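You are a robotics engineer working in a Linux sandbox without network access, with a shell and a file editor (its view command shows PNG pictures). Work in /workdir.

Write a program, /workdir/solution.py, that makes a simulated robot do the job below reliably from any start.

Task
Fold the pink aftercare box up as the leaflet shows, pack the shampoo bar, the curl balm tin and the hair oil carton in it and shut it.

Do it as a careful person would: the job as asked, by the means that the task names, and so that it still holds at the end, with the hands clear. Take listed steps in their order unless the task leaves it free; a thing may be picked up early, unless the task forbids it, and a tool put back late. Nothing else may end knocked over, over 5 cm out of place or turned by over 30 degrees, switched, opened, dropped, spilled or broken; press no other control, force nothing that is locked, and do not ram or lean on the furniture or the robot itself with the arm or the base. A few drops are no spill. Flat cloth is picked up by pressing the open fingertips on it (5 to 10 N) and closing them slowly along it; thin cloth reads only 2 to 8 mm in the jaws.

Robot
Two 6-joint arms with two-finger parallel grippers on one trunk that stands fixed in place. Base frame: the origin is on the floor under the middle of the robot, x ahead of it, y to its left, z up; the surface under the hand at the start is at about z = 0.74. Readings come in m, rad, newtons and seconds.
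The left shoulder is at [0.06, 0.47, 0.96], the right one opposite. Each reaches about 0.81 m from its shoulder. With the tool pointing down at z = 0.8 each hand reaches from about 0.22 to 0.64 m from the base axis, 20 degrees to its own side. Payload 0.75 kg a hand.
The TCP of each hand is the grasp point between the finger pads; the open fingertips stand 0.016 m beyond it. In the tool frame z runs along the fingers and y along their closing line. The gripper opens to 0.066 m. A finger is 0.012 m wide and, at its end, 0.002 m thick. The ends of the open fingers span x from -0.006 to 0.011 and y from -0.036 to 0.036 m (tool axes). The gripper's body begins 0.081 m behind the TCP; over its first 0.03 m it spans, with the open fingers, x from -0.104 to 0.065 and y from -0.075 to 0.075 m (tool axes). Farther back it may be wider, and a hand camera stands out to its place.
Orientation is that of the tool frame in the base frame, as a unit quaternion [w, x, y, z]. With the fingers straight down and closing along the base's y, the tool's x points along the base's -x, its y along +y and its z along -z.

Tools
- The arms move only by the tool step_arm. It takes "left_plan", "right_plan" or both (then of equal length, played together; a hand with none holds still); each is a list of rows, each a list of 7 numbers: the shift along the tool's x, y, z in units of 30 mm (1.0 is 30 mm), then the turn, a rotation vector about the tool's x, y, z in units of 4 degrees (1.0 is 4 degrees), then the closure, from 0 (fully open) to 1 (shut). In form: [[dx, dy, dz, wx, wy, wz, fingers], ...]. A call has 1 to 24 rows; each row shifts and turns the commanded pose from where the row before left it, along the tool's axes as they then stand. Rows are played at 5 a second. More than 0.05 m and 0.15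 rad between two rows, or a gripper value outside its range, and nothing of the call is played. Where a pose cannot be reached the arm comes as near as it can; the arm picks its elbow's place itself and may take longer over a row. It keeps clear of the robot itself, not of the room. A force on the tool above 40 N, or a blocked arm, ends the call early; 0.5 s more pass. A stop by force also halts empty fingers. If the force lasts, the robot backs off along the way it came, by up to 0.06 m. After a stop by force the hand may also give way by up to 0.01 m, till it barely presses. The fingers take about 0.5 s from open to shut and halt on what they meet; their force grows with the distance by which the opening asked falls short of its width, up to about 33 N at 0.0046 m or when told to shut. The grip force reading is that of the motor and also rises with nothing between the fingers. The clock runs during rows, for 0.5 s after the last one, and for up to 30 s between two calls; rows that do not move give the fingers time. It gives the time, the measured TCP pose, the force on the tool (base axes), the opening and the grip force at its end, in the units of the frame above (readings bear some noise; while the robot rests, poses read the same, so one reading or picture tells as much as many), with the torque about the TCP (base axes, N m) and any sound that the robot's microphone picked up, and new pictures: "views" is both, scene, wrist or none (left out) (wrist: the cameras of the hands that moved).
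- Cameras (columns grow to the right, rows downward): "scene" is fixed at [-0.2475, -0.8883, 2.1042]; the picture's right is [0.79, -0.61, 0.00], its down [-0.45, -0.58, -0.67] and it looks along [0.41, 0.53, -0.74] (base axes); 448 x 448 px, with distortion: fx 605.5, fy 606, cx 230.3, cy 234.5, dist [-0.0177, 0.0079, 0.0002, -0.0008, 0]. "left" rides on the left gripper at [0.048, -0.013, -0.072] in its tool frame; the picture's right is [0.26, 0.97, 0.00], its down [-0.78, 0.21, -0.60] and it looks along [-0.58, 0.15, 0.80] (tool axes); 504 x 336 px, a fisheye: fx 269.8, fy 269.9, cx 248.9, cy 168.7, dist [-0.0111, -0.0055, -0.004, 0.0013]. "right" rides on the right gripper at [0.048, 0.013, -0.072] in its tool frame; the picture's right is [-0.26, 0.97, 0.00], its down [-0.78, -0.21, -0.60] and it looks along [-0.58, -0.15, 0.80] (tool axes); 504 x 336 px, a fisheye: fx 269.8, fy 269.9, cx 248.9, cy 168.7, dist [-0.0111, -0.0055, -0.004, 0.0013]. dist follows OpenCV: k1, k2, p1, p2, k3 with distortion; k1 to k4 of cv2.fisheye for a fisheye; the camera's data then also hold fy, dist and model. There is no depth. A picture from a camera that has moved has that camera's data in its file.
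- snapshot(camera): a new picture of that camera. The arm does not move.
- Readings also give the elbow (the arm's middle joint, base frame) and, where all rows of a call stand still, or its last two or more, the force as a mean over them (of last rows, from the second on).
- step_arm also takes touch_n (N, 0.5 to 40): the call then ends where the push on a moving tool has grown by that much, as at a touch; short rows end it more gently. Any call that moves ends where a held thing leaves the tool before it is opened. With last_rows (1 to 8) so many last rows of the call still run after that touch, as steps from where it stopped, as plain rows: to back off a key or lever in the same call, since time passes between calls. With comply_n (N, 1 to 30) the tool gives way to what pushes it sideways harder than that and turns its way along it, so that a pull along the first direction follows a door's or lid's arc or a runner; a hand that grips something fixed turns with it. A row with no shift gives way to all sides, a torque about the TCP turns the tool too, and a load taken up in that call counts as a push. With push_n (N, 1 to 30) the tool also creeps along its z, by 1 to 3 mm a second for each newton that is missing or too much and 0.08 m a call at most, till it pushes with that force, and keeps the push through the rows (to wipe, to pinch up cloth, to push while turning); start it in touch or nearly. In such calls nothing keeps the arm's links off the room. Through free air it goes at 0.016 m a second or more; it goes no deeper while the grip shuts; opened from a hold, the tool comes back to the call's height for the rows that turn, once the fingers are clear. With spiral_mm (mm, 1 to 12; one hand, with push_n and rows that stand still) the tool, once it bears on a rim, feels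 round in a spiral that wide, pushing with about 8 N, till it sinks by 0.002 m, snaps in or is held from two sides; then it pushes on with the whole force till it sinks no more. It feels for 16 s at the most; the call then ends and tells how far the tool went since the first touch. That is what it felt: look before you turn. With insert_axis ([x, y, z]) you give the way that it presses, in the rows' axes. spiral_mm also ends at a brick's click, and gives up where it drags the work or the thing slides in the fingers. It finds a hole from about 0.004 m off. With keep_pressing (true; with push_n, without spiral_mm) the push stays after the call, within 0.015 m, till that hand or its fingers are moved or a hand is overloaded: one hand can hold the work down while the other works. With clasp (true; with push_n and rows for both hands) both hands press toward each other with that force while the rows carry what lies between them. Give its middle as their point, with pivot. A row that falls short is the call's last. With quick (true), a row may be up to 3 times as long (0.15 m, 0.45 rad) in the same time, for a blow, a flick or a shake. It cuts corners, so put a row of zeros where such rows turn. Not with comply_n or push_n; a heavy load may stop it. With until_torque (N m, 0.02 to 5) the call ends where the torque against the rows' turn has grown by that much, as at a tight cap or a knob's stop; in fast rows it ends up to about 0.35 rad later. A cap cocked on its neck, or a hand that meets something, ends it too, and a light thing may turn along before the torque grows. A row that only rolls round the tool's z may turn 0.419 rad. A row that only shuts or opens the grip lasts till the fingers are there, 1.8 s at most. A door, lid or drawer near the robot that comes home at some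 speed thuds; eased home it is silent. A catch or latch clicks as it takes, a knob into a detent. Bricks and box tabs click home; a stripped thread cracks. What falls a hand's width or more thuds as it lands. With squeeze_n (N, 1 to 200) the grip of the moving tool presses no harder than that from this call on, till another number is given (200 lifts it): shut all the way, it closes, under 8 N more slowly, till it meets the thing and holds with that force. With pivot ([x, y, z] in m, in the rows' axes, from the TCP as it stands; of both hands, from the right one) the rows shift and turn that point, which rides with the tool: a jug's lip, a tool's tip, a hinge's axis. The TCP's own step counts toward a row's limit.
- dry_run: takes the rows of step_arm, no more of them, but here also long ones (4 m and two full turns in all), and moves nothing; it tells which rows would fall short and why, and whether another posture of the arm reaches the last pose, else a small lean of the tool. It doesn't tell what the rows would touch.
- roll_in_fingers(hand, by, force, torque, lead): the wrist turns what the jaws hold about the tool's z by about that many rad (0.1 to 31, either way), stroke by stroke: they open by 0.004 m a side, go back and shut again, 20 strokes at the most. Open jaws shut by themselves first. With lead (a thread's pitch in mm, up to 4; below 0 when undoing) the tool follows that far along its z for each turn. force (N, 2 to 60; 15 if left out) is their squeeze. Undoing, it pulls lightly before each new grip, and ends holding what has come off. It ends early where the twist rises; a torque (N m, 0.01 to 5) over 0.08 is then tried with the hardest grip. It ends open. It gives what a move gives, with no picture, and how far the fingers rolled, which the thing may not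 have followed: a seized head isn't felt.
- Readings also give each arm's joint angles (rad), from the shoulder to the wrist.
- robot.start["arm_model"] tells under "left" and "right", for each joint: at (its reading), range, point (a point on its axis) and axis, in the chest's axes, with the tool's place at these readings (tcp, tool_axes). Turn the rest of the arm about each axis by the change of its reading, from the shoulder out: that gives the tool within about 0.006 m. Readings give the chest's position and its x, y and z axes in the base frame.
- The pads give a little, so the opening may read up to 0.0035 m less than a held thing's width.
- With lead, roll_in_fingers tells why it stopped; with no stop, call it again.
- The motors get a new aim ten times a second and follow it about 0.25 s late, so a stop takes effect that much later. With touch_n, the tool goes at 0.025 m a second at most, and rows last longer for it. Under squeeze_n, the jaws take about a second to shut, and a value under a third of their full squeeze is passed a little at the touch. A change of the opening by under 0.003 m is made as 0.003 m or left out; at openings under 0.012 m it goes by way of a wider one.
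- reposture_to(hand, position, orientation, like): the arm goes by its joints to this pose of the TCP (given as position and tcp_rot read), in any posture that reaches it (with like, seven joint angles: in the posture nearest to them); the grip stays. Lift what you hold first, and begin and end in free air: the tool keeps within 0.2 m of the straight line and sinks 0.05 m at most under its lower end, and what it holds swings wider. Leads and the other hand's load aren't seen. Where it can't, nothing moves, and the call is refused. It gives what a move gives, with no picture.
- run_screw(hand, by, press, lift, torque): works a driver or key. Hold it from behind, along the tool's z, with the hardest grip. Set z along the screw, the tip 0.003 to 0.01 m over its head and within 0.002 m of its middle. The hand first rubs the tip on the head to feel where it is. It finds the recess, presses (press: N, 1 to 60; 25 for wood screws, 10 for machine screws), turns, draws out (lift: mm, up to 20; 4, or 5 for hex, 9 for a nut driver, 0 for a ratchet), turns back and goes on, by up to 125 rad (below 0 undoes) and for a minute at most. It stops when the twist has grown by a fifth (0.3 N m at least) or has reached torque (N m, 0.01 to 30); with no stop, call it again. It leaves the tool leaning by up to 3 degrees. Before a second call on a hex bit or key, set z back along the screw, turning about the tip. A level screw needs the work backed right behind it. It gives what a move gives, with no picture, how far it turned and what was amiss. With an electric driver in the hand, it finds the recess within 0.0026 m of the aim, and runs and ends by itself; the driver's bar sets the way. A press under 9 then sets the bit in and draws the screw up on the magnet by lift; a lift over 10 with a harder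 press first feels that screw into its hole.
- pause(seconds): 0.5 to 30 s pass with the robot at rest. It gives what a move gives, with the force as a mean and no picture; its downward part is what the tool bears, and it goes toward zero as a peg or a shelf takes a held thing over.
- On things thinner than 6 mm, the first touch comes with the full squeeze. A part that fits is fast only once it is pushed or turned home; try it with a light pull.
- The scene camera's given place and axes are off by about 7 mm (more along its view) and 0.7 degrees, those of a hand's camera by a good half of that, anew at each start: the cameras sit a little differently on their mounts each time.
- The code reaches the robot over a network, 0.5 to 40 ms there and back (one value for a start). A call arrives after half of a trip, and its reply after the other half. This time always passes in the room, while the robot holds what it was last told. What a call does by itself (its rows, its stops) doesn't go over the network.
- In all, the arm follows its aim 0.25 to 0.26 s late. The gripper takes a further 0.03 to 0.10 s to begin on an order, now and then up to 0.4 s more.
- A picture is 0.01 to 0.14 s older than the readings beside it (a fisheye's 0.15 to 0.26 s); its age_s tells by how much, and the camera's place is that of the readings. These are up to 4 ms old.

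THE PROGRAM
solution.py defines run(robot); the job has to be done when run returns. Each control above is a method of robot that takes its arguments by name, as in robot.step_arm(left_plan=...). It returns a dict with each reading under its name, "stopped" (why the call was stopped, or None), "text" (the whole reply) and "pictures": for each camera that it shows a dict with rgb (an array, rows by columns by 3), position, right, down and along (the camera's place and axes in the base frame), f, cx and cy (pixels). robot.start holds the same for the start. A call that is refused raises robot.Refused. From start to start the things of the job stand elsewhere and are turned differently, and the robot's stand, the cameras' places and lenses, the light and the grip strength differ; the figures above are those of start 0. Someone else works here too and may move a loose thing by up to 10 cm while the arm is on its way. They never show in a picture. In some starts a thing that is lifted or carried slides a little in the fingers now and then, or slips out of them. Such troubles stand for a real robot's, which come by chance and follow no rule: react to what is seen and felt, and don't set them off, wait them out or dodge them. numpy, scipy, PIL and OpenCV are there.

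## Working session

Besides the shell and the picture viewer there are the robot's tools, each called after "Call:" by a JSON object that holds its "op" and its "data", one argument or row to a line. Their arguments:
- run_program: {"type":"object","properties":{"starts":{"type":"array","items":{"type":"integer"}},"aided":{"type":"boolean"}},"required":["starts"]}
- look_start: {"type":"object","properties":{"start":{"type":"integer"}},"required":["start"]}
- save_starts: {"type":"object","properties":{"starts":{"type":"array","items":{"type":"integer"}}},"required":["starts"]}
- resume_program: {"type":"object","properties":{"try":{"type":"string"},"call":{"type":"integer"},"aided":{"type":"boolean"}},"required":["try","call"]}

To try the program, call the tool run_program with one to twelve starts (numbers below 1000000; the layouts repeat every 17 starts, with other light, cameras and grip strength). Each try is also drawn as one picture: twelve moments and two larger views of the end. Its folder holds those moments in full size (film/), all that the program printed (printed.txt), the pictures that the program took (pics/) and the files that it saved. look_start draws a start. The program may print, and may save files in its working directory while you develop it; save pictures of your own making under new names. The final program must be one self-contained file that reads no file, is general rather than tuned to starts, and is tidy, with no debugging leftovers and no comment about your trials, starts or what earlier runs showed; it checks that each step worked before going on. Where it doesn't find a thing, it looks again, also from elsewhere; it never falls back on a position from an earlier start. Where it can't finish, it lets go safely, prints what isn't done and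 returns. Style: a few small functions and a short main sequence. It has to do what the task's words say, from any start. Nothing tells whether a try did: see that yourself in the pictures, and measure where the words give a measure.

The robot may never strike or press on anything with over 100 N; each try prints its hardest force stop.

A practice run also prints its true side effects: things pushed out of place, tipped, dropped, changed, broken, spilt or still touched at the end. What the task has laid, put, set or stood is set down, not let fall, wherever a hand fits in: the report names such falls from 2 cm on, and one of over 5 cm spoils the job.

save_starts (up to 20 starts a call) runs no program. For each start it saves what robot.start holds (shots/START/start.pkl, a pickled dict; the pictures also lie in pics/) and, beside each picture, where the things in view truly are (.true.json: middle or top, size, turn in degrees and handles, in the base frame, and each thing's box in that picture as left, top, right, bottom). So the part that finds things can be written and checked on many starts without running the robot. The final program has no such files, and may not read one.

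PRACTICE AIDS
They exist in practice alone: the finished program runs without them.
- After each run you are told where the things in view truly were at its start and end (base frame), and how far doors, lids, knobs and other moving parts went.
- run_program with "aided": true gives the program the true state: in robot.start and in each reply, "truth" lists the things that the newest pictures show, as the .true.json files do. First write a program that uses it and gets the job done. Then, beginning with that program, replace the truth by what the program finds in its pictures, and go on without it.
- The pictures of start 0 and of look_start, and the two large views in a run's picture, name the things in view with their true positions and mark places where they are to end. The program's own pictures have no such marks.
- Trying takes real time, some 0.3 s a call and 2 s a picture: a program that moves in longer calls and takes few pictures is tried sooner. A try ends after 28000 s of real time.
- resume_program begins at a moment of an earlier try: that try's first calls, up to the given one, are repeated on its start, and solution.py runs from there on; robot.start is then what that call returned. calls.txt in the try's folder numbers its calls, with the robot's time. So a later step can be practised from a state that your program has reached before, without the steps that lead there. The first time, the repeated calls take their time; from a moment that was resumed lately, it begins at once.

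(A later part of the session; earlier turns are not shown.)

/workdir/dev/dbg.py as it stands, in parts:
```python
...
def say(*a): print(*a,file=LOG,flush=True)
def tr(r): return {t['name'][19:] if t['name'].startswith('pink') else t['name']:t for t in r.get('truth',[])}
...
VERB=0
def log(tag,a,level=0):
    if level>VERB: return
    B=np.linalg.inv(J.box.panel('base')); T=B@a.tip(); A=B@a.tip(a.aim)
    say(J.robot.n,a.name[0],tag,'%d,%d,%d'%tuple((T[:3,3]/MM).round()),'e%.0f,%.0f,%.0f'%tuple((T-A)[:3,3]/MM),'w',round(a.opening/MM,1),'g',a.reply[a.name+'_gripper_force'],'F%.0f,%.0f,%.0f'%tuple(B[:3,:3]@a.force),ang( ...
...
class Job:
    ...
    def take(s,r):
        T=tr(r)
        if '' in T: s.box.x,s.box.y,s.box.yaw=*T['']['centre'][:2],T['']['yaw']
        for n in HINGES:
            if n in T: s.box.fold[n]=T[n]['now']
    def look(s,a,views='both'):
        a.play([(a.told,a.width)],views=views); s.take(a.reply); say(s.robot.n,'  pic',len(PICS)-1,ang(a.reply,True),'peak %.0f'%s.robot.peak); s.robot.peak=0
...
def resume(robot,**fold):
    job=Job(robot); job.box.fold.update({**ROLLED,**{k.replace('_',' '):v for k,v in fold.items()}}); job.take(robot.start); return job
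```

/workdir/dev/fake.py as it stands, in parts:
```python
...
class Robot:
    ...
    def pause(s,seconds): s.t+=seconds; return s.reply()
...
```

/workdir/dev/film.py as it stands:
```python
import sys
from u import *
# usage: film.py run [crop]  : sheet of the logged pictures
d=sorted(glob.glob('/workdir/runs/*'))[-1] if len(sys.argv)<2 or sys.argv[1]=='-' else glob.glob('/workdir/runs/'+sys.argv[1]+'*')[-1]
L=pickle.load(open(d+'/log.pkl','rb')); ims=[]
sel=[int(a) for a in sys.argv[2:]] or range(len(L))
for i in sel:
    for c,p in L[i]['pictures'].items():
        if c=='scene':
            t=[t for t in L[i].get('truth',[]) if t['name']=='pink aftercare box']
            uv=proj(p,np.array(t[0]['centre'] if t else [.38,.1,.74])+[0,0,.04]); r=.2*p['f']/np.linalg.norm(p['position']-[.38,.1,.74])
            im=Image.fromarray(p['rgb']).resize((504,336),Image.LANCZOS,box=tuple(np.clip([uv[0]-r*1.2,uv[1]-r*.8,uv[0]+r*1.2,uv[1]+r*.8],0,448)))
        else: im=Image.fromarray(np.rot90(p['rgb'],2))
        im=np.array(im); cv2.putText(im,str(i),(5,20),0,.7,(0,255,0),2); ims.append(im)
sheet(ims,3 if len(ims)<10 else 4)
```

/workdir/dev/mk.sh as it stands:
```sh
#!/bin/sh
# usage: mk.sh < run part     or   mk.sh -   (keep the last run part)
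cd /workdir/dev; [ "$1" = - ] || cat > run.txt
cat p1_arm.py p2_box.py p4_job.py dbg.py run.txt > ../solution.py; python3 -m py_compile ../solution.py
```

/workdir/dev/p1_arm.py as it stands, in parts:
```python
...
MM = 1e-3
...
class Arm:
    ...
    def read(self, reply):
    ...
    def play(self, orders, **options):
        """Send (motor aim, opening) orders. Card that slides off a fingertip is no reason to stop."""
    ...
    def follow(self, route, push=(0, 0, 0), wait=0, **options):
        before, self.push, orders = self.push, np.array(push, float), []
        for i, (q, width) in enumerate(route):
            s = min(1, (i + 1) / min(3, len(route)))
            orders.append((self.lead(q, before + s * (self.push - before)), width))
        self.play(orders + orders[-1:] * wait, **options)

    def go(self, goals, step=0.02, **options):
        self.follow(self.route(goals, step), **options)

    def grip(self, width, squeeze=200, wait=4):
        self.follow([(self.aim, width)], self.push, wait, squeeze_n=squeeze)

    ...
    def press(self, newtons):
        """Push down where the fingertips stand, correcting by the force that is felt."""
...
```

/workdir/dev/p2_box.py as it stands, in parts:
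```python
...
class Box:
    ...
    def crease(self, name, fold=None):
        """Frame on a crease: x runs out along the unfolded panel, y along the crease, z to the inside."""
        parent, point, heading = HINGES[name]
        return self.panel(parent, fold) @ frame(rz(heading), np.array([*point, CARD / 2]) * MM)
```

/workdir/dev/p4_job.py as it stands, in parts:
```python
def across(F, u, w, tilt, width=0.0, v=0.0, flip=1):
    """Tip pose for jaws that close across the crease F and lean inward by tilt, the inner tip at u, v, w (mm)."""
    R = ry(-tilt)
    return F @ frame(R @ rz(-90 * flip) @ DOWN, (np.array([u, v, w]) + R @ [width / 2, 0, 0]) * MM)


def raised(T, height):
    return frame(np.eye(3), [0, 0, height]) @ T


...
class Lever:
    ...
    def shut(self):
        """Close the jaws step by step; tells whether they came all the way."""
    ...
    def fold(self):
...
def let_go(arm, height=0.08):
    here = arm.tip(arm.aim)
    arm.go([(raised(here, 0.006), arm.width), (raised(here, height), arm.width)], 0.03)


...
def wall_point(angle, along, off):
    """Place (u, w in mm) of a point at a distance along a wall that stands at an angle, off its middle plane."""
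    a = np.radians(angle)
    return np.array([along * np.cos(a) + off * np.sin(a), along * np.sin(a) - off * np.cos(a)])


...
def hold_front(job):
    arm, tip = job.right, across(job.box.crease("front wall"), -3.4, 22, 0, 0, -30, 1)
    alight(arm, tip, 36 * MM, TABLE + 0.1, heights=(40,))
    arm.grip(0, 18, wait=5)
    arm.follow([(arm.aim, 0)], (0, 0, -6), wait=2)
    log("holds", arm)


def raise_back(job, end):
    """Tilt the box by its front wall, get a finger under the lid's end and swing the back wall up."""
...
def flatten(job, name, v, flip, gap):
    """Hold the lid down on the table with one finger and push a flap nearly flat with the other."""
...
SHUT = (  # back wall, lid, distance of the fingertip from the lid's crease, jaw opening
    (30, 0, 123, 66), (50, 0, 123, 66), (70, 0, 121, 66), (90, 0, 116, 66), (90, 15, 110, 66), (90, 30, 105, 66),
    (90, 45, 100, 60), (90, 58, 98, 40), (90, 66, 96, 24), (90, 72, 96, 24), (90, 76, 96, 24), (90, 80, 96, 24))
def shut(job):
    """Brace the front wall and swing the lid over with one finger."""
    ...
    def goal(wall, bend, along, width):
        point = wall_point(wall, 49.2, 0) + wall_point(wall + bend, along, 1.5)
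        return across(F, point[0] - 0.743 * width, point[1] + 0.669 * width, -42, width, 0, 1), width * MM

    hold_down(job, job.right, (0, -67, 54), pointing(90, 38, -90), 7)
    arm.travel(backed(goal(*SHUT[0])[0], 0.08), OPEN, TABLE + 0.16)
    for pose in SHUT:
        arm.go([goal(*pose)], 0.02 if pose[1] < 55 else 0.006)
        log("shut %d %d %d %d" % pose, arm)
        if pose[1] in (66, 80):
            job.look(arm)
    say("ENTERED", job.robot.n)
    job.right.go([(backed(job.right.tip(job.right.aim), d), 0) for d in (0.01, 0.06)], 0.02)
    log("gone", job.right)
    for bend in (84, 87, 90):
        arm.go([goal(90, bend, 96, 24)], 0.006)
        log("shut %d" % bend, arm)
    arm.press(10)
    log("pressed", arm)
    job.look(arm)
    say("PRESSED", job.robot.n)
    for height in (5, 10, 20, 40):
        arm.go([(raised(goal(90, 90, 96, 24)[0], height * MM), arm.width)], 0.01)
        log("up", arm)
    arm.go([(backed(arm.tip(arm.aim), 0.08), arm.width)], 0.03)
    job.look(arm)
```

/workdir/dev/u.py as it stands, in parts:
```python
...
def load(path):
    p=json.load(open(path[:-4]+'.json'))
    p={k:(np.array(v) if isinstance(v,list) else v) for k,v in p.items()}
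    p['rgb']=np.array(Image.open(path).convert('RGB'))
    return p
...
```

```bash
cd /workdir/dev; ./mk.sh <<'E'
N0=633
def run(robot):
    job=resume(robot,lid_flap=72,right_back_ear=92,left_back_ear=92,back_wall=2,lid=0,right_lid_wing=92,left_lid_wing=90)
    job.right.width=.03; job.right.grip(.03); let_go(job.right); job.look(job.right)
    hold_front(job)
    raise_back(job,192)
    job.box.fold['back wall']=36
    job.right.grip(.03); let_go(job.right); job.look(job.right)
    say("RAISED",job.robot.n)
    shut(job)
E
python3 fake.py 7 '((.376,.074,0),{})'
```

```text
call 639 {'hands': (0, 'f-', 'wrist')}
call 640 {'hands': (0, 'f-', 'wrist')}
call 641 {'hands': (0, 'f-', 'wrist')}
call 642 {'hands': (0, 'f-', 'wrist')}
call 643 {'hands': (1, 'f-', 'wrist')}
call 644 {'hands': (1, 'f-', 'wrist')}
call 645 {'hands': (0, 'f-', 'wrist')}
call 646 {'hands': (18, 'f-', 'wrist')}
call 647 {'hands': (18, 'f-', 'wrist')}
call 660 {'hands': (31, 'f-', 'wrist')}
call 661 {'hands': (31, 'f-', 'wrist')}
call 680 {'hands': (31, 'f-', 'rail')}
call 681 {'hands': (32, 'f-', 'rail')}
ok 699 calls 82 s
```

Call:
{"op": "resume_program", "data": {
  "try": "050_start7",
  "call": 633,
  "aided": true
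}}

```text
start 7: the program crashed; ended at 1048 s after 53 calls; force stops 1, the hardest at 40 N; side effects: care lid is still touched; care roll is still touched; care flap is still touched; picture: runs/053_start7/film.png
truly, at the start (base frame, m): pink aftercare box middle [0.379, 0.065, 0.741], turned 5.0 degrees; shampoo bar middle [0.49, -0.268, 0.754], turned 107.0 degrees; pink aftercare box inside top [0.379, 0.067, 0.743], turned 5.0 degrees; curl balm tin middle [0.414, -0.286, 0.754], turned 95.0 degrees; hair oil carton middle [0.343, -0.302, 0.754], turned 100.0 degrees; pink aftercare box left side middle [0.273, 0.056, 0.741], turned to -0.0 degrees (shut 90.0, open 0.0); pink aftercare box back wall middle [0.37, 0.166, 0.741], turned to -0.0 degrees (shut 90.0, open 0.0); pink aftercare box left back ear middle [0.265, 0.156, 0.741], turned to 0.0 degrees (shut 90.0, open 0.0); pink aftercare box front wall middle [0.388, -0.036, 0.741], turned to -0.0 degrees (shut 90.0, open 0.0); pink aftercare box right side middle [0.485, 0.075, 0.741], turned to -0.0 degrees (shut 90.0, open 0.0); pink aftercare box left front ear middle [0.283, -0.046, 0.741], turned to -0.0 degrees (shut 90.0, open 0.0); pink aftercare box wall top middle [0.391, -0.064, 0.741], turned to -0.0 degrees (shut 90.0, open 0.0); pink aftercare box right back ear middle [0.476, 0.175, 0.741], turned to 0.0 degrees (shut 90.0, open 0.0); goods tray middle [0.417, -0.285, 0.745], turned 103.0 degrees; pink aftercare box inner wall middle [0.393, -0.091, 0.741], turned to 0.0 degrees (shut 90.0, open 0.0); pink aftercare box right front ear middle [0.494, -0.028, 0.741], turned to -0.0 degrees (shut 90.0, open 0.0)
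truly, at the end (base frame, m): pink aftercare box middle [0.389, 0.06, 0.741], turned -1.0 degrees; shampoo bar middle [0.49, -0.268, 0.754], turned 107.0 degrees; pink aftercare box inside top [0.389, 0.062, 0.743], turned -1.0 degrees; curl balm tin middle [0.414, -0.286, 0.754], turned 95.0 degrees; hair oil carton middle [0.343, -0.302, 0.754], turned 100.0 degrees; pink aftercare box wall top middle [0.387, -0.013, 0.791], turned to 79.4 degrees (shut 90.0, open 0.0); pink aftercare box inner wall middle [0.387, -0.009, 0.768], turned to 99.6 degrees (shut 90.0, open 0.0); pink aftercare box front wall middle [0.387, -0.017, 0.766], turned to 89.5 degrees (shut 90.0, open 0.0); pink aftercare box lid middle [0.389, 0.079, 0.825], turned to 67.4 degrees (shut 90.0, open 0.0); pink aftercare box lid flap middle [0.387, 0.0, 0.848], turned to 61.1 degrees (shut 90.0, open 0.0); pink aftercare box left front ear middle [0.334, -0.012, 0.766], turned to 89.6 degrees (shut 90.0, open 0.0); pink aftercare box left lid wing middle [0.312, 0.069, 0.81], turned to 89.4 degrees (shut 90.0, open 0.0); pink aftercare box right side middle [0.471, 0.058, 0.766], turned to 88.8 degrees (shut 90.0, open 0.0); pink aftercare box left side middle [0.307, 0.062, 0.766], turned to 89.2 degrees (shut 90.0, open 0.0); pink aftercare box back wall middle [0.39, 0.139, 0.766], turned to 83.8 degrees (shut 90.0, open 0.0); pink aftercare box left back ear middle [0.336, 0.135, 0.766], turned to 89.1 degrees (shut 90.0, open 0.0)
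truly, parts that move: pink aftercare box left side turns from 90 (shut) to 0 (open) degrees: -0 at the start, -0 to 89.2 on the way, 89.2 at the end; pink aftercare box back wall turns from 90 (shut) to 0 (open) degrees: -0 at the start, -0 to 90.6 on the way, 83.8 at the end; pink aftercare box left back ear turns from 90 (shut) to 0 (open) degrees: 0 at the start, 0 to 92.7 on the way, 89.1 at the end; pink aftercare box front wall turns from 90 (shut) to 0 (open) degrees: -0 at the start, -0 to 90.2 on the way, 89.5 at the end; pink aftercare box right side turns from 90 (shut) to 0 (open) degrees: -0 at the start, -0 to 88.8 on the way, 88.8 at the end; pink aftercare box left front ear turns from 90 (shut) to 0 (open) degrees: -0 at the start, -0 to 89.6 on the way, 89.6 at the end; pink aftercare box wall top turns from 90 (shut) to 0 (open) degrees: -0 at the start, -0 to 79.7 on the way, 79.4 at the end; pink aftercare box right back ear turns from 90 (shut) to 0 (open) degrees: 0 at the start, 0 to 91.8 on the way, 91.8 at the end
Traceback (most recent call last):
  File "solution.py", line 777, in run
    shut(job)
    ~~~~^^^^^
  File "solution.py", line 692, in shut
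    arm.go([goal(*pose)], 0.02 if pose[1] < 55 else 0.006)
    ~~~~~~^^^^^^^^^^^^^^^^^^^^^^^^^^^^^^^^^^^^^^^^^^^^^^^^
  File "solution.py", line 190, in go
    self.follow(self.route(goals, step), **options)
    ~~~~~~~~~~~^^^^^^^^^^^^^^^^^^^^^^^^^^^^^^^^^^^^
  File "solution.py", line 187, in follow
    self.play(orders + orders[-1:] * wait, **options)
    ~~~~~~~~~^^^^^^^^^^^^^^^^^^^^^^^^^^^^^^^^^^^^^^^^
  File "solution.py", line 163, in play
    raise Mishap(stop)
<run_path>.Mishap: stopped in row 2 (left hand): the force on the tool passed its limit at 40 N (the readings are from after the stop); the commanded pose is now the measured one
```

```bash
cd /workdir/dev; ./lg
```

```text
637   pic 0 (376 74 0 y0 t0) rsi:89 lsi:89 rfe:90 lbe:93 fw:90 wt:77 iw:102 rlw:92 llw:90 lf:72 peak 8
643 r holds -29,-75,19 e1,-2,-4 w 8.5 g 20.7 F-3,-4,9 (376 71 0 y0 t0) iw:104
644 r tilted -29,-77,19 e1,-0,-5 w 8.5 g 20.8 F2,3,12 (376 71 8 y0 t6)
645   pic 1 (376 71 8 y0 t6) rsi:89 lsi:89 rfe:90 lbe:93 fw:90 wt:77 iw:104 rlw:92 llw:90 lf:72 peak 12
652 l under -4,229,24 e-4,1,-0 w 65.9 g 0.0 F-2,0,1 (377 71 8 y0 t6) bw:2
654 r level -29,-73,19 e1,-3,-5 w 8.5 g 20.8 F-3,-5,8 (376 70 0 y0 t0) bw:11
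655 l raise 25 0 -4,212,93 e-4,1,-3 w 65.9 g 0.1 F-1,-1,-3 (376 70 0 y0 t0) li:2
656 l raise 45 0 -3,180,140 e-3,3,-5 w 65.9 g 0.1 F1,0,-4 (376 70 1 y0 t0) li:4
657 l raise 65 0 -1,130,175 e-1,3,-5 w 65.9 g 0.1 F-1,-0,-4 (376 70 1 y0 t0) li:6
658 l raise 80 0 -2,89,190 e-2,4,-3 w 65.9 g 0.1 F-4,3,1 (376 70 1 y0 t0) li:8
659 l raise 90 0 -1,59,191 e-1,4,-5 w 65.9 g 0.0 F-4,3,0 (376 70 0 y0 t0)
660 l raise 90 15 -1,26,189 e-1,3,-3 w 65.9 g 0.0 F-4,3,0 (376 70 1 y0 t0) li:12
661   pic 2 (376 70 1 y0 t0) rsi:89 lsi:89 rfe:90 lbe:93 fw:90 wt:77 iw:104 li:12 rlw:92 llw:90 lf:72 peak 12
663 l off -4,260,166 e-4,1,-3 w 65.9 g 0.1 F0,-0,-3 (376 70 0 y0 t0) li:1
666   pic 3 (376 70 0 y0 t0) rsi:89 lsi:89 rfe:90 lbe:93 fw:90 wt:76 iw:103 li:1 rlw:92 llw:90 lf:72 peak 10
RAISED 666
671 r holds -1,-69,52 e-1,-2,-2 w 0.0 g 22.7 F1,2,7 (376 70 1 y0 t0) rbe:92
674 l shut 30 0 123 66 -1,202,108 e-1,0,0 w 65.9 g 0.0 F1,-0,2 (376 70 1 y0 t0) bw:36
675 l shut 50 0 123 66 0,165,153 e0,1,-2 w 65.9 g 0.1 F0,-0,-3 (376 70 1 y0 t0)
676 l shut 70 0 121 66 0,114,182 e0,3,-1 w 65.9 g 0.2 F1,1,-3 (376 69 1 y0 t0) li:4
677 l shut 90 0 116 66 0,56,189 e-0,2,1 w 65.9 g 0.0 F-4,4,1 (376 69 1 y0 t0) bw:84 li:7
678 l shut 90 15 110 66 0,27,180 e0,2,0 w 65.9 g 0.0 F-4,4,1 (376 69 1 y0 t0) bw:91 li:13
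679 l shut 90 30 105 66 2,4,166 e2,3,2 w 65.9 g 0.1 F-3,5,1 (376 69 2 y0 t1) li:27
680 l shut 90 45 100 60 2,-15,144 e2,1,2 w 59.6 g 0.1 F-3,3,3 (376 69 1 y0 t0) li:43
681 l shut 90 58 98 40 2,-22,121 e2,-1,4 w 39.5 g 0.1 F1,-1,4 (376 69 1 y0 t0) li:56
682 l shut 90 66 96 24 4,-20,112 e4,-1,13 w 23.8 g 0.0 F-6,11,18 (377 68 0 y0 t0) li:58
683   pic 4 (377 68 0 y0 t0) rsi:89 lsi:89 rfe:90 fw:90 wt:76 iw:103 bw:91 li:58 rlw:92 llw:90 lf:71 peak 22
684 l shut 90 72 96 24 10,-19,108 e11,2,18 w 23.7 g 0.1 F-10,17,22 (385 63 0 y-1 t0) wt:78 iw:102 bw:84 li:67 lf:61
685 l shut 90 76 96 24 11,-20,108 e12,3,25 w 23.7 g 0.1 F-12,23,28 (386 62 0 y-1 t0)
686 STOP stopped in row 2 (left hand): the force on the tool passed its limit at 40 N (the readings are from after the stop); the commanded pose is now the measured one
686 KEY stops so far 1, the hardest at 40 N
```

```bash
cd /workdir/dev
python3 - <<'E'
s=open('p4_job.py').read()
s=s.replace('''    arm.press(10)
    log("pressed", arm)
    job.look(arm)
    say("PRESSED", job.robot.n)
''','''    say("DOWN", job.robot.n)
    for newtons in (6, 14, 24):
        arm.press(newtons)
        log("pressed", arm)
    job.look(arm)
    say("PRESSED", job.robot.n)
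''')
s=s.replace('''        log("shut %d %d %d %d" % pose, arm)
''','''        log("shut %d %d %d %d" % pose, arm)
        if arm.force[2] > 14:
            return job.look(arm)
''')
open('p4_job.py','w').write(s)
E
./mk.sh <<'E'
N0=633
def run(robot):
    job=resume(robot,lid_flap=72,right_back_ear=92,left_back_ear=92,back_wall=2,lid=0,right_lid_wing=92,left_lid_wing=90)
    job.right.width=.03; job.right.grip(.03); let_go(job.right); job.look(job.right)
    hold_front(job)
    flatten(job,"lid flap",0,1,20)
    raise_back(job,192)
    job.box.fold['back wall']=36
    job.right.grip(.03); let_go(job.right); job.look(job.right)
    say("RAISED",job.robot.n)
    shut(job)
E
python3 fake.py 7 '((.376,.074,0),{})' | tail -8
```

```text
call 643 {'hands': (1, 'f-', 'wrist')}
call 644 {'hands': (1, 'f-', 'wrist')}
call 645 {'hands': (0, 'f-', 'wrist')}
call 677 {'hands': (31, 'f-', 'wrist')}
call 678 {'hands': (31, 'f-', 'wrist')}
call 697 {'hands': (31, 'f-', 'rail')}
call 698 {'hands': (32, 'f-', 'rail')}
ok 718 calls 108 s
```

Call:
{"op": "resume_program", "data": {
  "try": "050_start7",
  "call": 633,
  "aided": true
}}

```text
start 7: the program ran to its end; ended at 1085 s after 85 calls; force stops 0; side effects: none; picture: runs/054_start7/film.png
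truly, at the start (base frame, m): pink aftercare box middle [0.379, 0.065, 0.741], turned 5.0 degrees; shampoo bar middle [0.49, -0.268, 0.754], turned 107.0 degrees; pink aftercare box inside top [0.379, 0.067, 0.743], turned 5.0 degrees; curl balm tin middle [0.414, -0.286, 0.754], turned 95.0 degrees; hair oil carton middle [0.343, -0.302, 0.754], turned 100.0 degrees; pink aftercare box left side middle [0.273, 0.056, 0.741], turned to -0.0 degrees (shut 90.0, open 0.0); pink aftercare box back wall middle [0.37, 0.166, 0.741], turned to -0.0 degrees (shut 90.0, open 0.0); pink aftercare box left back ear middle [0.265, 0.156, 0.741], turned to 0.0 degrees (shut 90.0, open 0.0); pink aftercare box front wall middle [0.388, -0.036, 0.741], turned to -0.0 degrees (shut 90.0, open 0.0); pink aftercare box right side middle [0.485, 0.075, 0.741], turned to -0.0 degrees (shut 90.0, open 0.0); pink aftercare box left front ear middle [0.283, -0.046, 0.741], turned to -0.0 degrees (shut 90.0, open 0.0); pink aftercare box wall top middle [0.391, -0.064, 0.741], turned to -0.0 degrees (shut 90.0, open 0.0); pink aftercare box right back ear middle [0.476, 0.175, 0.741], turned to 0.0 degrees (shut 90.0, open 0.0); goods tray middle [0.417, -0.285, 0.745], turned 103.0 degrees; pink aftercare box inner wall middle [0.393, -0.091, 0.741], turned to 0.0 degrees (shut 90.0, open 0.0); pink aftercare box right front ear middle [0.494, -0.028, 0.741], turned to -0.0 degrees (shut 90.0, open 0.0)
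truly, at the end (base frame, m): shampoo bar middle [0.49, -0.268, 0.754], turned 107.0 degrees; pink aftercare box inside top [0.374, 0.067, 0.743], turned -1.0 degrees; curl balm tin middle [0.414, -0.286, 0.754], turned 95.0 degrees; hair oil carton middle [0.343, -0.302, 0.754], turned 100.0 degrees; pink aftercare box wall top middle [0.373, -0.008, 0.791], turned to 75.7 degrees (shut 90.0, open 0.0); pink aftercare box lid flap middle [0.373, 0.001, 0.776], turned to 88.9 degrees (shut 90.0, open 0.0); pink aftercare box front wall middle [0.373, -0.011, 0.766], turned to 89.6 degrees (shut 90.0, open 0.0); pink aftercare box inner wall middle [0.373, -0.004, 0.768], turned to 103.2 degrees (shut 90.0, open 0.0); pink aftercare box lid middle [0.374, 0.073, 0.793], turned to 90.3 degrees (shut 90.0, open 0.0); pink aftercare box back wall middle [0.374, 0.143, 0.766], turned to 87.3 degrees (shut 90.0, open 0.0); pink aftercare box right side middle [0.455, 0.065, 0.766], turned to 89.7 degrees (shut 90.0, open 0.0); pink aftercare box left back ear middle [0.32, 0.139, 0.766], turned to 89.8 degrees (shut 90.0, open 0.0); pink aftercare box left lid wing middle [0.296, 0.07, 0.775], turned to 89.5 degrees (shut 90.0, open 0.0); pink aftercare box left side middle [0.292, 0.066, 0.766], turned to 89.8 degrees (shut 90.0, open 0.0); goods tray middle [0.417, -0.285, 0.745], turned 103.0 degrees; box leaflet middle [0.681, 0.088, 0.873], turned -79.0 degrees
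truly, parts that move: pink aftercare box left side turns from 90 (shut) to 0 (open) degrees: -0 at the start, -0 to 89.8 on the way, 89.8 at the end; pink aftercare box back wall turns from 90 (shut) to 0 (open) degrees: -0 at the start, -0 to 90.6 on the way, 87.3 at the end; pink aftercare box left back ear turns from 90 (shut) to 0 (open) degrees: 0 at the start, 0 to 92.7 on the way, 89.8 at the end; pink aftercare box front wall turns from 90 (shut) to 0 (open) degrees: -0 at the start, -0 to 90.3 on the way, 89.6 at the end; pink aftercare box right side turns from 90 (shut) to 0 (open) degrees: -0 at the start, -0 to 89.8 on the way, 89.7 at the end; pink aftercare box left front ear turns from 90 (shut) to 0 (open) degrees: -0 at the start, -0 to 89.6 on the way, 89.6 at the end; pink aftercare box wall top turns from 90 (shut) to 0 (open) degrees: -0 at the start, -0 to 78.3 on the way, 75.7 at the end; pink aftercare box right back ear turns from 90 (shut) to 0 (open) degrees: 0 at the start, 0 to 91.8 on the way, 89.6 at the end
```

```bash
cd /workdir/dev; ./lg | grep -v raise
```

```text
637   pic 0 (376 74 0 y0 t0) rsi:89 lsi:89 rfe:90 lbe:93 fw:90 wt:77 iw:102 rlw:92 llw:90 lf:72 peak 8
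643 r holds -29,-74,21 e1,-1,-2 w 8.5 g 20.8 F-2,-4,10 (376 72 0 y0 t0) iw:104
651 l jaws 64 1,256,13 e1,1,-0 w 65.0 g 0.2 F-2,2,19 (376 72 0 y0 t0)
652 l jaws 54 1,246,18 e1,-0,-0 w 52.6 g 0.1 F-1,3,20 (376 72 0 y0 t0) lf:98
653 l jaws 38 1,243,14 e1,2,-0 w 36.5 g 0.1 F1,2,20 (376 72 0 y0 t0) lf:118
654 l jaws 26 0,240,11 e0,5,0 w 26.9 g 0.0 F-3,5,23 (376 72 0 y0 t0) lf:135
655 l jaws 20 0,237,9 e0,4,0 w 19.3 g 0.0 F-2,6,20 (376 72 0 y0 t0) lf:151
657   pic 1 (376 72 0 y0 t0) rsi:89 lsi:89 rfe:90 fw:90 wt:77 iw:104 rlw:92 llw:90 lf:151 peak 23
660 l off 1,261,63 e1,1,-1 w 65.7 g 0.1 F-0,0,-3 (377 72 0 y0 t0) lf:86
661 r tilted -29,-74,21 e1,0,-3 w 8.5 g 21.2 F2,2,12 (377 72 8 y0 t5)
662   pic 2 (377 72 8 y0 t5) rsi:89 lsi:89 rfe:90 lbe:93 fw:90 wt:77 iw:104 rlw:92 llw:90 lf:86 peak 19
669 l under -1,225,25 e-0,0,-0 w 65.7 g 0.2 F-3,1,2 (377 72 8 y0 t6) bw:2
671 r level -30,-73,21 e1,-2,-3 w 8.5 g 20.7 F-3,-4,6 (376 71 0 y0 t0) bw:13
678   pic 3 (376 71 1 y0 t0) rsi:89 lsi:89 rfe:90 lbe:93 fw:90 wt:77 iw:104 li:14 rlw:92 llw:90 lf:86 peak 12
680 l off 0,254,169 e0,-1,0 w 65.7 g 0.1 F-1,-2,-4 (376 71 0 y0 t0) li:2
683   pic 4 (376 71 0 y0 t0) rsi:89 lsi:89 rfe:90 lbe:93 fw:90 wt:76 iw:103 li:2 rlw:92 llw:90 lf:86 peak 9
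RAISED 683
688 r holds 0,-68,52 e-0,-1,-2 w 0.0 g 22.6 F-1,-1,9 (376 71 0 y0 t0) rbe:92
691 l shut 30 0 123 66 -1,203,110 e-1,1,1 w 65.7 g 0.2 F1,-0,2 (376 71 0 y0 t0) bw:37
692 l shut 50 0 123 66 -1,166,153 e-1,3,-2 w 65.7 g 0.3 F1,1,-3 (376 71 0 y0 t0)
693 l shut 70 0 121 66 -1,113,180 e-1,1,-3 w 65.7 g 0.4 F-0,-0,-2 (376 71 1 y0 t0) li:4
694 l shut 90 0 116 66 0,55,188 e0,2,-0 w 65.7 g 0.0 F-4,3,1 (376 71 1 y0 t0) bw:85 li:7
695 l shut 90 15 110 66 2,27,179 e2,2,-0 w 65.7 g 0.5 F-2,4,1 (376 71 1 y0 t0) bw:91 li:14
696 l shut 90 30 105 66 2,3,166 e2,2,1 w 65.7 g 0.5 F-4,5,1 (376 71 1 y0 t0) li:28
697 l shut 90 45 100 60 2,-14,146 e2,1,3 w 59.6 g 0.1 F-2,3,4 (376 71 0 y0 t0) li:42
698 l shut 90 58 98 40 2,-22,122 e2,-1,4 w 40.0 g 0.0 F0,0,4 (376 71 0 y0 t0) li:56
699 l shut 90 66 96 24 0,-21,104 e0,-2,4 w 23.9 g 0.1 F0,-0,4 (376 71 0 y0 t0) li:64 lf:88
700   pic 5 (376 71 0 y0 t0) rsi:89 lsi:89 rfe:90 fw:90 wt:76 iw:103 bw:90 li:64 rlw:92 llw:90 lf:89 peak 10
701 l shut 90 72 96 24 1,-23,94 e1,-0,4 w 24.1 g 0.1 F-3,4,4 (376 71 0 y0 t0) li:70 lf:97
702 l shut 90 76 96 24 1,-25,86 e1,-0,2 w 24.1 g 0.1 F-2,3,3 (376 71 0 y0 t0) li:74 lf:100
703 l shut 90 80 96 24 1,-27,79 e1,-0,2 w 24.1 g 0.0 F-3,2,4 (376 71 0 y0 t0) li:79
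704   pic 6 (376 71 0 y0 t0) rsi:89 lsi:89 rfe:90 fw:90 wt:76 iw:103 bw:90 li:79 rlw:92 llw:90 lf:100 peak 10
ENTERED 704
705 r gone 3,-102,100 e3,1,-1 w 0.0 g 22.4 F5,5,-4 (375 63 0 y-1 t0) bw:88 li:81 lf:94
706 l shut 84 0,-29,73 e0,-1,3 w 24.2 g 0.0 F-3,1,3 (375 63 0 y-1 t0) li:84
707 l shut 87 1,-29,68 e1,-1,3 w 24.2 g 0.0 F-2,2,3 (375 63 0 y-1 t0) li:88 lf:91
708 l shut 90 0,-30,64 e0,-1,4 w 24.1 g 0.1 F-2,4,4 (375 63 0 y-1 t0) li:90 lf:90
DOWN 708
709 l pressed 0,-28,57 e-0,0,-3 w 23.7 g 0.1 F1,1,4 (374 65 0 y0 t0) rsi:90 bw:89 li:93 lf:87
710 l pressed -1,-27,56 e-1,1,-4 w 22.7 g 0.0 F0,-2,13 (374 65 0 y0 t0) lf:86
711 l pressed 0,-26,55 e-0,2,-5 w 21.6 g 0.1 F2,-2,23 (374 65 0 y0 t0) bw:88 li:95
712   pic 7 (374 65 0 y0 t0) rsi:90 lsi:90 rfe:90 lfe:90 fw:90 wt:76 iw:103 li:95 rlw:92 llw:90 lf:85 peak 24
PRESSED 712
713 l up 1,-22,61 e-1,1,-4 w 24.4 g 0.1 F0,-1,-4 (374 66 0 y-1 t0) li:93 lf:87
714 l up 1,-21,65 e-1,1,-5 w 24.4 g 0.1 F0,0,-4 (374 66 1 y-1 t0) li:90 lf:89
715 l up 0,-23,77 e-2,-0,-4 w 24.4 g 0.0 F-0,-0,-2 (374 66 1 y-1 t0)
716 l up 2,-24,98 e0,-2,-2 w 24.4 g 0.0 F2,-2,-3 (374 66 1 y-1 t0)
718   pic 8 (374 66 1 y-1 t0) rsi:90 rfe:90 rbe:90 lbe:90 fw:90 wt:76 iw:103 bw:87 li:90 rlw:92 lf:89 peak 6
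```

```bash
cd /workdir/dev; grep -i -E "heard|click|KEY|TEXT" ../runs/054_start7/log.txt; tail -15 ../runs/054_start7/calls.txt; python3 film.py - 5 6 7 8; python3 - <<'E'
import pickle
P=pickle.load(open('/workdir/runs/054_start7/log.pkl','rb'))
print(P[-1]['text'][:1500]); 
for t in P[-1]['truth']:
    if 'lid' in t['name'] or t['name'].endswith('box') or 'inside' in t['name']: print(t)
E
```

```text
704 1070.8 s step_arm
705 1072.2 s step_arm
706 1073.0 s step_arm
707 1073.8 s step_arm
708 1074.5 s step_arm
709 1075.8 s step_arm
710 1077.1 s step_arm
711 1078.4 s step_arm
712 1079.1 s step_arm
713 1080.0 s step_arm
714 1080.7 s step_arm
715 1081.6 s step_arm
716 1083.0 s step_arm
717 1084.1 s step_arm
718 1084.8 s step_arm
time_s: 1084.8
left_position: [0.3881, 0.1085, 0.9192]
left_tcp_rot: [0.016, -0.027, 0.925, -0.378]
left_ft_force: [4.3, -3.0, -3.1]
left_mean force: [4.68, -3.41, -2.58]
left_wrist_torque: [-0.02, -0.12, 0.13]
left_width: 0.0244
left_gripper_force: 0.0
left_joint angles: [0.609, 0.281, 0.0, 1.892, 1.016, 0.698, -0.058]
left_elbow: [0.1748, 0.3901, 1.2319]
right_position: [0.3887, -0.045, 0.8616]
right_tcp_rot: [-0.001, 0.042, 0.938, 0.345]
right_ft_force: [1.9, 2.5, -2.3]
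right_mean force: [2.67, 2.33, -2.31]
right_wrist_torque: [0.02, -0.03, -0.04]
right_width: 0.0
right_gripper_force: 22.3
right_joint angles: [0.742, 0.508, 0.0, 1.703, 0.937, 0.607, 0.124]
right_elbow: [0.2061, -0.336, 1.1931]
left joints allow a turn about the tool's z of: [2.967, -3.142]
chest position: [-0.0, -0.0001, 0.96]
chest axes: [[1.0, 0.0, 0.0], [0.0, 1.0, 0.0], [0.0, 0.0, 1.0]]
{'name': 'pink aftercare box', 'centre': [0.374, 0.066, 0.742], 'size': [0.163, 0.153, 0.003], 'yaw': -1.0, 'tilt': 0, 'foot_top_z': [0.74, 0.743]}
{'name': 'pink aftercare box inside', 'top': [0.374, 0.067, 0.743], 'size': [0.136, 0.116], 'yaw': -1.0}
{'name': 'pink aftercare box lid flap', 'centre': [0.373, 0.001, 0.776], 'handles': [[0.373, 0.0, 0.764]], 'moves': 'turns', 'axis': [1.0, -0.01, 0.0], 'pivot': [0.373, 0.002, 0.797], 'now': 88.9, 'shut_open': [90.0, 0.0]}
{'name': 'pink aftercare box lid', 'centre': [0.374, 0.073, 0.793], 'moves': 'turns', 'axis': [1.0, -0.01, 0.0], 'pivot': [0.374, 0.145, 0.79], 'now': 90.3, 'shut_open': [90.0, 0.0]}
{'name': 'pink aftercare box right lid wing', 'centre': [0.45, 0.068, 0.775], 'handles': [[0.449, 0.057, 0.761]], 'moves': 'turns', 'axis': [0.01, 1.0, -0.04], 'pivot': [0.451, 0.072, 0.793], 'now': 92.0, 'shut_open': [90.0, 0.0]}
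```

View /tmp/a.png

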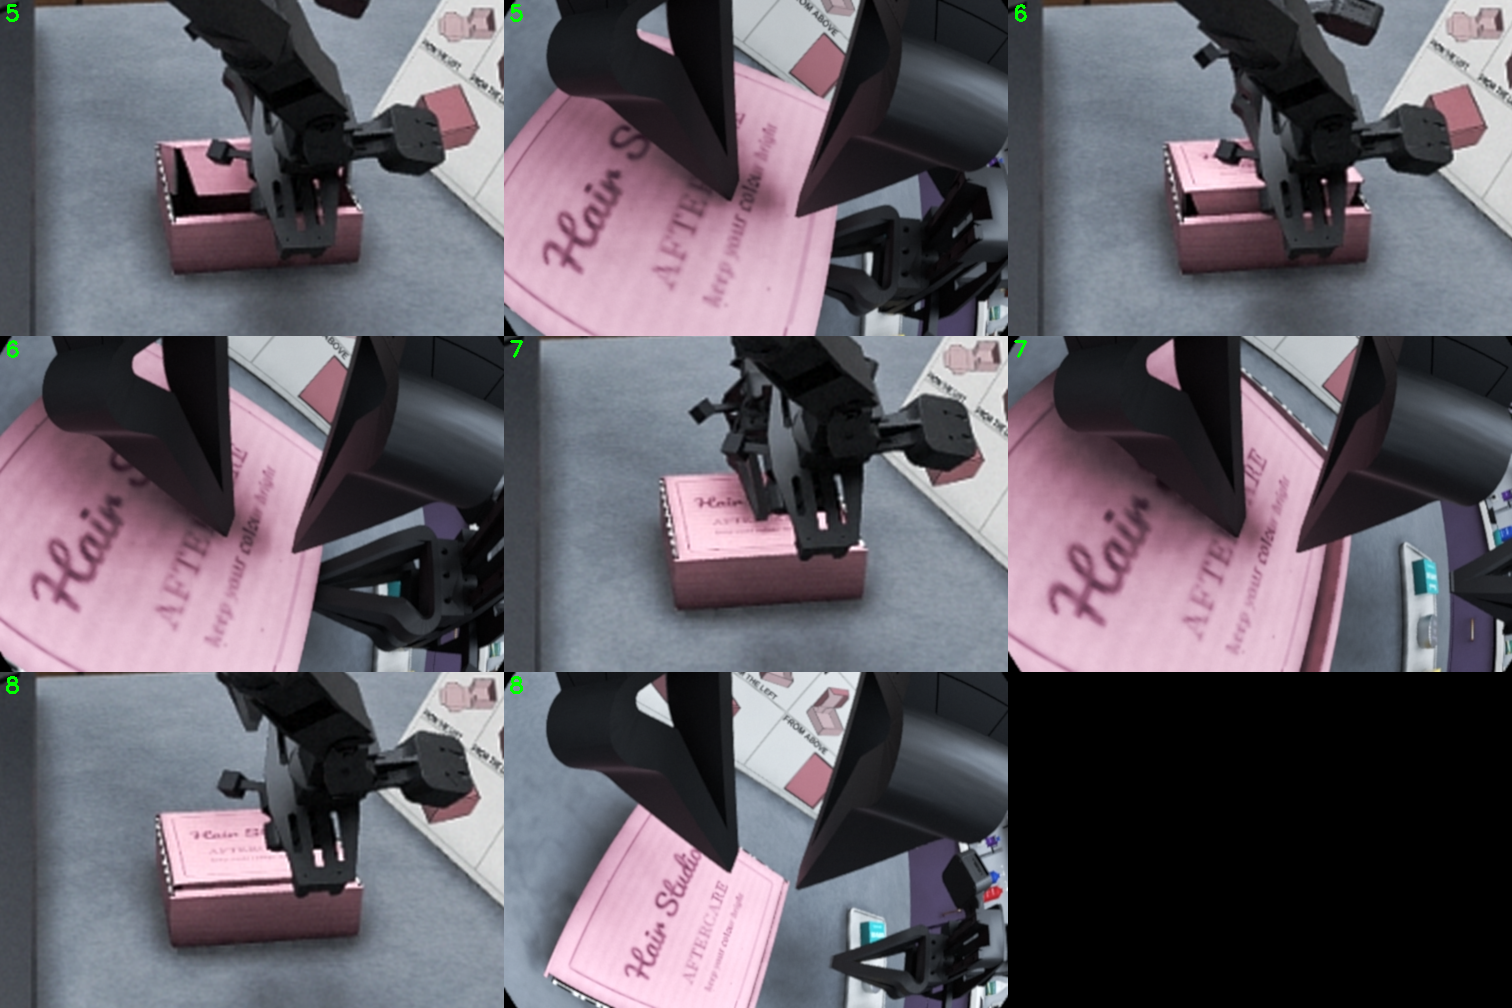

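```bash
cd /workdir/dev
cat > rel.txt <<'E'
def run(robot):
    job=resume(robot,lid_flap=90,right_back_ear=92,left_back_ear=92,back_wall=90,lid=90,right_lid_wing=92,left_lid_wing=90)
    arm=job.left; F=job.box.crease("back wall"); VERB
    def goal(wall, bend, along, width):
        point = wall_point(wall, 49.2, 0) + wall_point(wall + bend, along, 1.5)
        return across(F, point[0] - 0.743 * width, point[1] + 0.669 * width, -42, width, 0, 1), width * MM
    for n in PRESSES:
        arm.go([goal(90,90,100,24)],.005)
        if n: arm.press(n)
        log('press %d'%n,arm); job.look(arm)
        for h in (5,10,20,30):
            arm.go([(raised(goal(90,90,100,24)[0],h*MM),arm.width)],.01); log('up %d'%h,arm)
        job.look(arm)
        if job.box.fold['lid']<85: continue
        job.robot.pause(seconds=15); job.look(arm)
E
(echo 'N0=708; PRESSES=(0,6,20)'; cat rel.txt) | ./mk.sh; python3 fake.py 7 '((.376,.064,0),{})' | tail -3
```

```text
ok 740 calls 81 s
```

Call:
{"op": "resume_program", "data": {
  "try": "054_start7",
  "call": 708,
  "aided": true
}}

```text
start 7: the program ran to its end; ended at 1114 s after 27 calls; force stops 0; side effects: none; picture: runs/055_start7/film.png
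truly, at the start (base frame, m): pink aftercare box middle [0.379, 0.065, 0.741], turned 5.0 degrees; shampoo bar middle [0.49, -0.268, 0.754], turned 107.0 degrees; pink aftercare box inside top [0.379, 0.067, 0.743], turned 5.0 degrees; curl balm tin middle [0.414, -0.286, 0.754], turned 95.0 degrees; hair oil carton middle [0.343, -0.302, 0.754], turned 100.0 degrees; pink aftercare box left side middle [0.273, 0.056, 0.741], turned to -0.0 degrees (shut 90.0, open 0.0); pink aftercare box back wall middle [0.37, 0.166, 0.741], turned to -0.0 degrees (shut 90.0, open 0.0); pink aftercare box left back ear middle [0.265, 0.156, 0.741], turned to 0.0 degrees (shut 90.0, open 0.0); pink aftercare box front wall middle [0.388, -0.036, 0.741], turned to -0.0 degrees (shut 90.0, open 0.0); pink aftercare box right side middle [0.485, 0.075, 0.741], turned to -0.0 degrees (shut 90.0, open 0.0); pink aftercare box left front ear middle [0.283, -0.046, 0.741], turned to -0.0 degrees (shut 90.0, open 0.0); pink aftercare box wall top middle [0.391, -0.064, 0.741], turned to -0.0 degrees (shut 90.0, open 0.0); pink aftercare box right back ear middle [0.476, 0.175, 0.741], turned to 0.0 degrees (shut 90.0, open 0.0); goods tray middle [0.417, -0.285, 0.745], turned 103.0 degrees; pink aftercare box inner wall middle [0.393, -0.091, 0.741], turned to 0.0 degrees (shut 90.0, open 0.0); pink aftercare box right front ear middle [0.494, -0.028, 0.741], turned to -0.0 degrees (shut 90.0, open 0.0)
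truly, at the end (base frame, m): pink aftercare box middle [0.371, 0.062, 0.742], turned -1.0 degrees; shampoo bar middle [0.49, -0.268, 0.754], turned 107.0 degrees; pink aftercare box inside top [0.371, 0.064, 0.743], turned -1.0 degrees; curl balm tin middle [0.414, -0.286, 0.754], turned 95.0 degrees; hair oil carton middle [0.343, -0.302, 0.754], turned 100.0 degrees; pink aftercare box lid middle [0.371, 0.069, 0.795], turned to 89.3 degrees (shut 90.0, open 0.0); pink aftercare box wall top middle [0.37, -0.012, 0.791], turned to 75.7 degrees (shut 90.0, open 0.0); pink aftercare box lid flap middle [0.37, -0.003, 0.779], turned to 89.6 degrees (shut 90.0, open 0.0); pink aftercare box inner wall middle [0.37, -0.008, 0.768], turned to 103.2 degrees (shut 90.0, open 0.0); pink aftercare box front wall middle [0.37, -0.015, 0.766], turned to 89.6 degrees (shut 90.0, open 0.0); pink aftercare box right side middle [0.453, 0.061, 0.766], turned to 89.7 degrees (shut 90.0, open 0.0); pink aftercare box left lid wing middle [0.294, 0.066, 0.776], turned to 89.3 degrees (shut 90.0, open 0.0); pink aftercare box left side middle [0.29, 0.063, 0.766], turned to 89.7 degrees (shut 90.0, open 0.0); pink aftercare box back wall middle [0.372, 0.14, 0.766], turned to 87.1 degrees (shut 90.0, open 0.0); goods tray middle [0.417, -0.285, 0.745], turned 103.0 degrees; box leaflet middle [0.681, 0.088, 0.873], turned -79.0 degrees
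truly, parts that move: pink aftercare box left side turns from 90 (shut) to 0 (open) degrees: -0 at the start, -0 to 89.7 on the way, 89.7 at the end; pink aftercare box back wall turns from 90 (shut) to 0 (open) degrees: -0 at the start, -0 to 90.6 on the way, 87.1 at the end; pink aftercare box left back ear turns from 90 (shut) to 0 (open) degrees: 0 at the start, 0 to 92.7 on the way, 89.5 at the end; pink aftercare box front wall turns from 90 (shut) to 0 (open) degrees: -0 at the start, -0 to 90.3 on the way, 89.6 at the end; pink aftercare box right side turns from 90 (shut) to 0 (open) degrees: -0 at the start, -0 to 89.7 on the way, 89.7 at the end; pink aftercare box left front ear turns from 90 (shut) to 0 (open) degrees: -0 at the start, -0 to 89.6 on the way, 89.6 at the end; pink aftercare box wall top turns from 90 (shut) to 0 (open) degrees: -0 at the start, -0 to 78.3 on the way, 75.7 at the end; pink aftercare box right back ear turns from 90 (shut) to 0 (open) degrees: 0 at the start, 0 to 93.5 on the way, 89.4 at the end
```

```bash
cd /workdir/dev; ./lg; python3 - <<'E'
import pickle,glob
P=pickle.load(open(sorted(glob.glob('/workdir/runs/*/log.pkl'))[-1],'rb'))
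for r in P: print(r['time_s'],[(t['name'][19:],t['now'],t['pivot'][2]) for t in r['truth'] if t['name'][19:] in('lid','lid flap','back wall')])
E
```

```text
711 l press 0 2,-31,62 e2,2,2 w 24.2 g 0.1 F-3,4,2 (375 57 0 y-1 t0) rsi:89 lsi:89 rfe:90 fw:90 wt:76 iw:103 bw:90 li:90 rlw:92 llw:90 lf:90
712   pic 0 (375 57 0 y-1 t0) rsi:89 lsi:89 rbe:94 lfe:90 fw:90 wt:76 iw:103 bw:90 li:90 llw:90 lf:90 peak 6
713 l up 5 1,-24,65 e2,2,-0 w 24.2 g 0.0 F0,-1,-2 (375 57 0 y-1 t0) bw:88
714 l up 10 0,-25,70 e1,2,-1 w 24.2 g 0.1 F-0,0,-4 (375 57 0 y-1 t0) rbe:90 bw:87 li:88
715 l up 20 1,-26,80 e1,-0,-1 w 24.2 g 0.0 F1,-1,-2 (374 57 0 y-1 t0) li:83 lf:92
716 l up 30 0,-26,88 e0,1,-2 w 24.4 g 0.1 F0,1,-4 (374 57 0 y-1 t0) bw:86 li:78
717   pic 1 (374 57 0 y-1 t0) rsi:89 lsi:89 rbe:89 lbe:90 fw:90 wt:76 iw:103 bw:86 li:78 llw:90 lf:92 peak 5
719 l press 6 0,-26,57 e-1,0,-4 w 23.8 g 0.1 F2,-1,5 (374 59 0 y-1 t0) bw:88 li:95 lf:86
720   pic 2 (374 59 0 y-1 t0) rsi:90 lsi:90 rbe:90 lfe:90 fw:90 wt:76 iw:103 bw:88 li:95 llw:89 lf:86 peak 5
721 l up 5 -1,-29,61 e-1,-0,-4 w 24.4 g 0.1 F3,-2,-4 (373 59 0 y-1 t0) li:93
722 l up 10 1,-30,69 e0,-1,-1 w 24.2 g 0.0 F4,-3,-4 (373 59 1 y-1 t0) li:89 lf:90
723 l up 20 1,-30,80 e0,-1,0 w 24.4 g 0.1 F3,-2,-3 (373 59 1 y-1 t0) bw:86 li:83 lf:92
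724 l up 30 1,-28,89 e-0,0,-1 w 24.4 g 0.1 F0,-0,-3 (373 59 1 y-1 t0)
725   pic 3 (373 59 1 y-1 t0) rsi:90 lsi:90 rbe:89 lbe:90 fw:90 wt:76 iw:103 bw:86 li:83 llw:89 lf:92 peak 6
727 l press 20 0,-28,55 e-2,0,-5 w 21.8 g 0.1 F1,-0,21 (372 61 0 y-1 t0) bw:88 li:95 lf:87
728   pic 4 (372 61 0 y-1 t0) rsi:90 lsi:90 rbe:89 lfe:90 fw:90 wt:76 iw:103 bw:88 li:95 llw:89 lf:87 peak 21
729 l up 5 2,-31,62 e-1,-1,-3 w 24.4 g 0.0 F-0,-1,-4 (371 62 0 y-1 t0) li:92
730 l up 10 3,-31,68 e0,-1,-2 w 24.4 g 0.0 F1,-1,-4 (371 62 1 y-1 t0) li:89 lf:90
731 l up 20 2,-32,79 e-1,-2,-1 w 24.4 g 0.2 F1,-2,-4 (371 62 1 y-1 t0)
732 l up 30 2,-31,90 e-1,-1,0 w 24.4 g 0.1 F0,-1,-4 (371 62 1 y-1 t0)
733   pic 5 (371 62 1 y-1 t0) rsi:90 lsi:90 rbe:89 lbe:90 fw:90 wt:76 iw:103 bw:87 li:89 llw:89 lf:90 peak 5
735   pic 6 (371 62 1 y-1 t0) rsi:90 lsi:90 rbe:89 lbe:90 fw:90 wt:76 iw:103 bw:87 li:89 llw:89 lf:90 peak 3
1077.7 [('lid', 90.2, 0.791), ('lid flap', 89.9, 0.791), ('back wall', 89.7, 0.741)]
1081.8 [('lid', 78.3, 0.79), ('lid flap', 91.9, 0.829), ('back wall', 85.9, 0.741)]
1085.5 [('lid', 94.9, 0.79), ('lid flap', 86.3, 0.784), ('back wall', 87.8, 0.741)]
1089.5 [('lid', 82.9, 0.79), ('lid flap', 92.2, 0.817), ('back wall', 86.5, 0.742)]
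1093.2 [('lid', 95.1, 0.79), ('lid flap', 86.8, 0.784), ('back wall', 87.6, 0.741)]
1097.4 [('lid', 89.3, 0.79), ('lid flap', 89.6, 0.799), ('back wall', 87.1, 0.742)]
1113.6 [('lid', 89.3, 0.79), ('lid flap', 89.6, 0.799), ('back wall', 87.1, 0.742)]
```

```bash
cd /workdir/dev
cat > rel.txt <<'E'
def run(robot):
    job=resume(robot,lid_flap=90,right_back_ear=92,left_back_ear=92,back_wall=90,lid=90,right_lid_wing=92,left_lid_wing=90)
    arm=job.left; F=job.box.crease("back wall"); VERB
    def goal(wall, bend, along, width):
        point = wall_point(wall, 49.2, 0) + wall_point(wall + bend, along, 1.5)
        return across(F, point[0] - 0.743 * width, point[1] + 0.669 * width, -42, width, 0, 1), width * MM
    def show(tag):
        T=tr(arm.reply); say(tag,job.robot.n,[T[k]['now'] for k in('back wall','lid','lid flap') if k in T],T['lid flap']['pivot'][2])
    for n,dwell,step in PRESSES:
        F=job.box.crease("back wall")
        arm.go([goal(90,90,100,24)],.005)
        if n: arm.press(n)
        if dwell: job.robot.pause(seconds=dwell)
        arm.play([(arm.told,arm.width)],views='scene'); show('press %s'%((n,dwell,step),))
        if step<.005: arm.follow([(arm.aim,arm.width)],wait=1)
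        arm.go([(raised(goal(90,90,100,24)[0],.04),arm.width)],step)
        arm.play([(arm.told,arm.width)],views='scene'); job.take(arm.reply); show('   free')
E
(echo 'N0=708; PRESSES=((6,12,.002),(6,0,.002),(20,0,.02),(6,0,.02),(20,0,.002),(28,10,.002),(6,0,.002))'; cat rel.txt) | ./mk.sh
```

```text
(no output)
```

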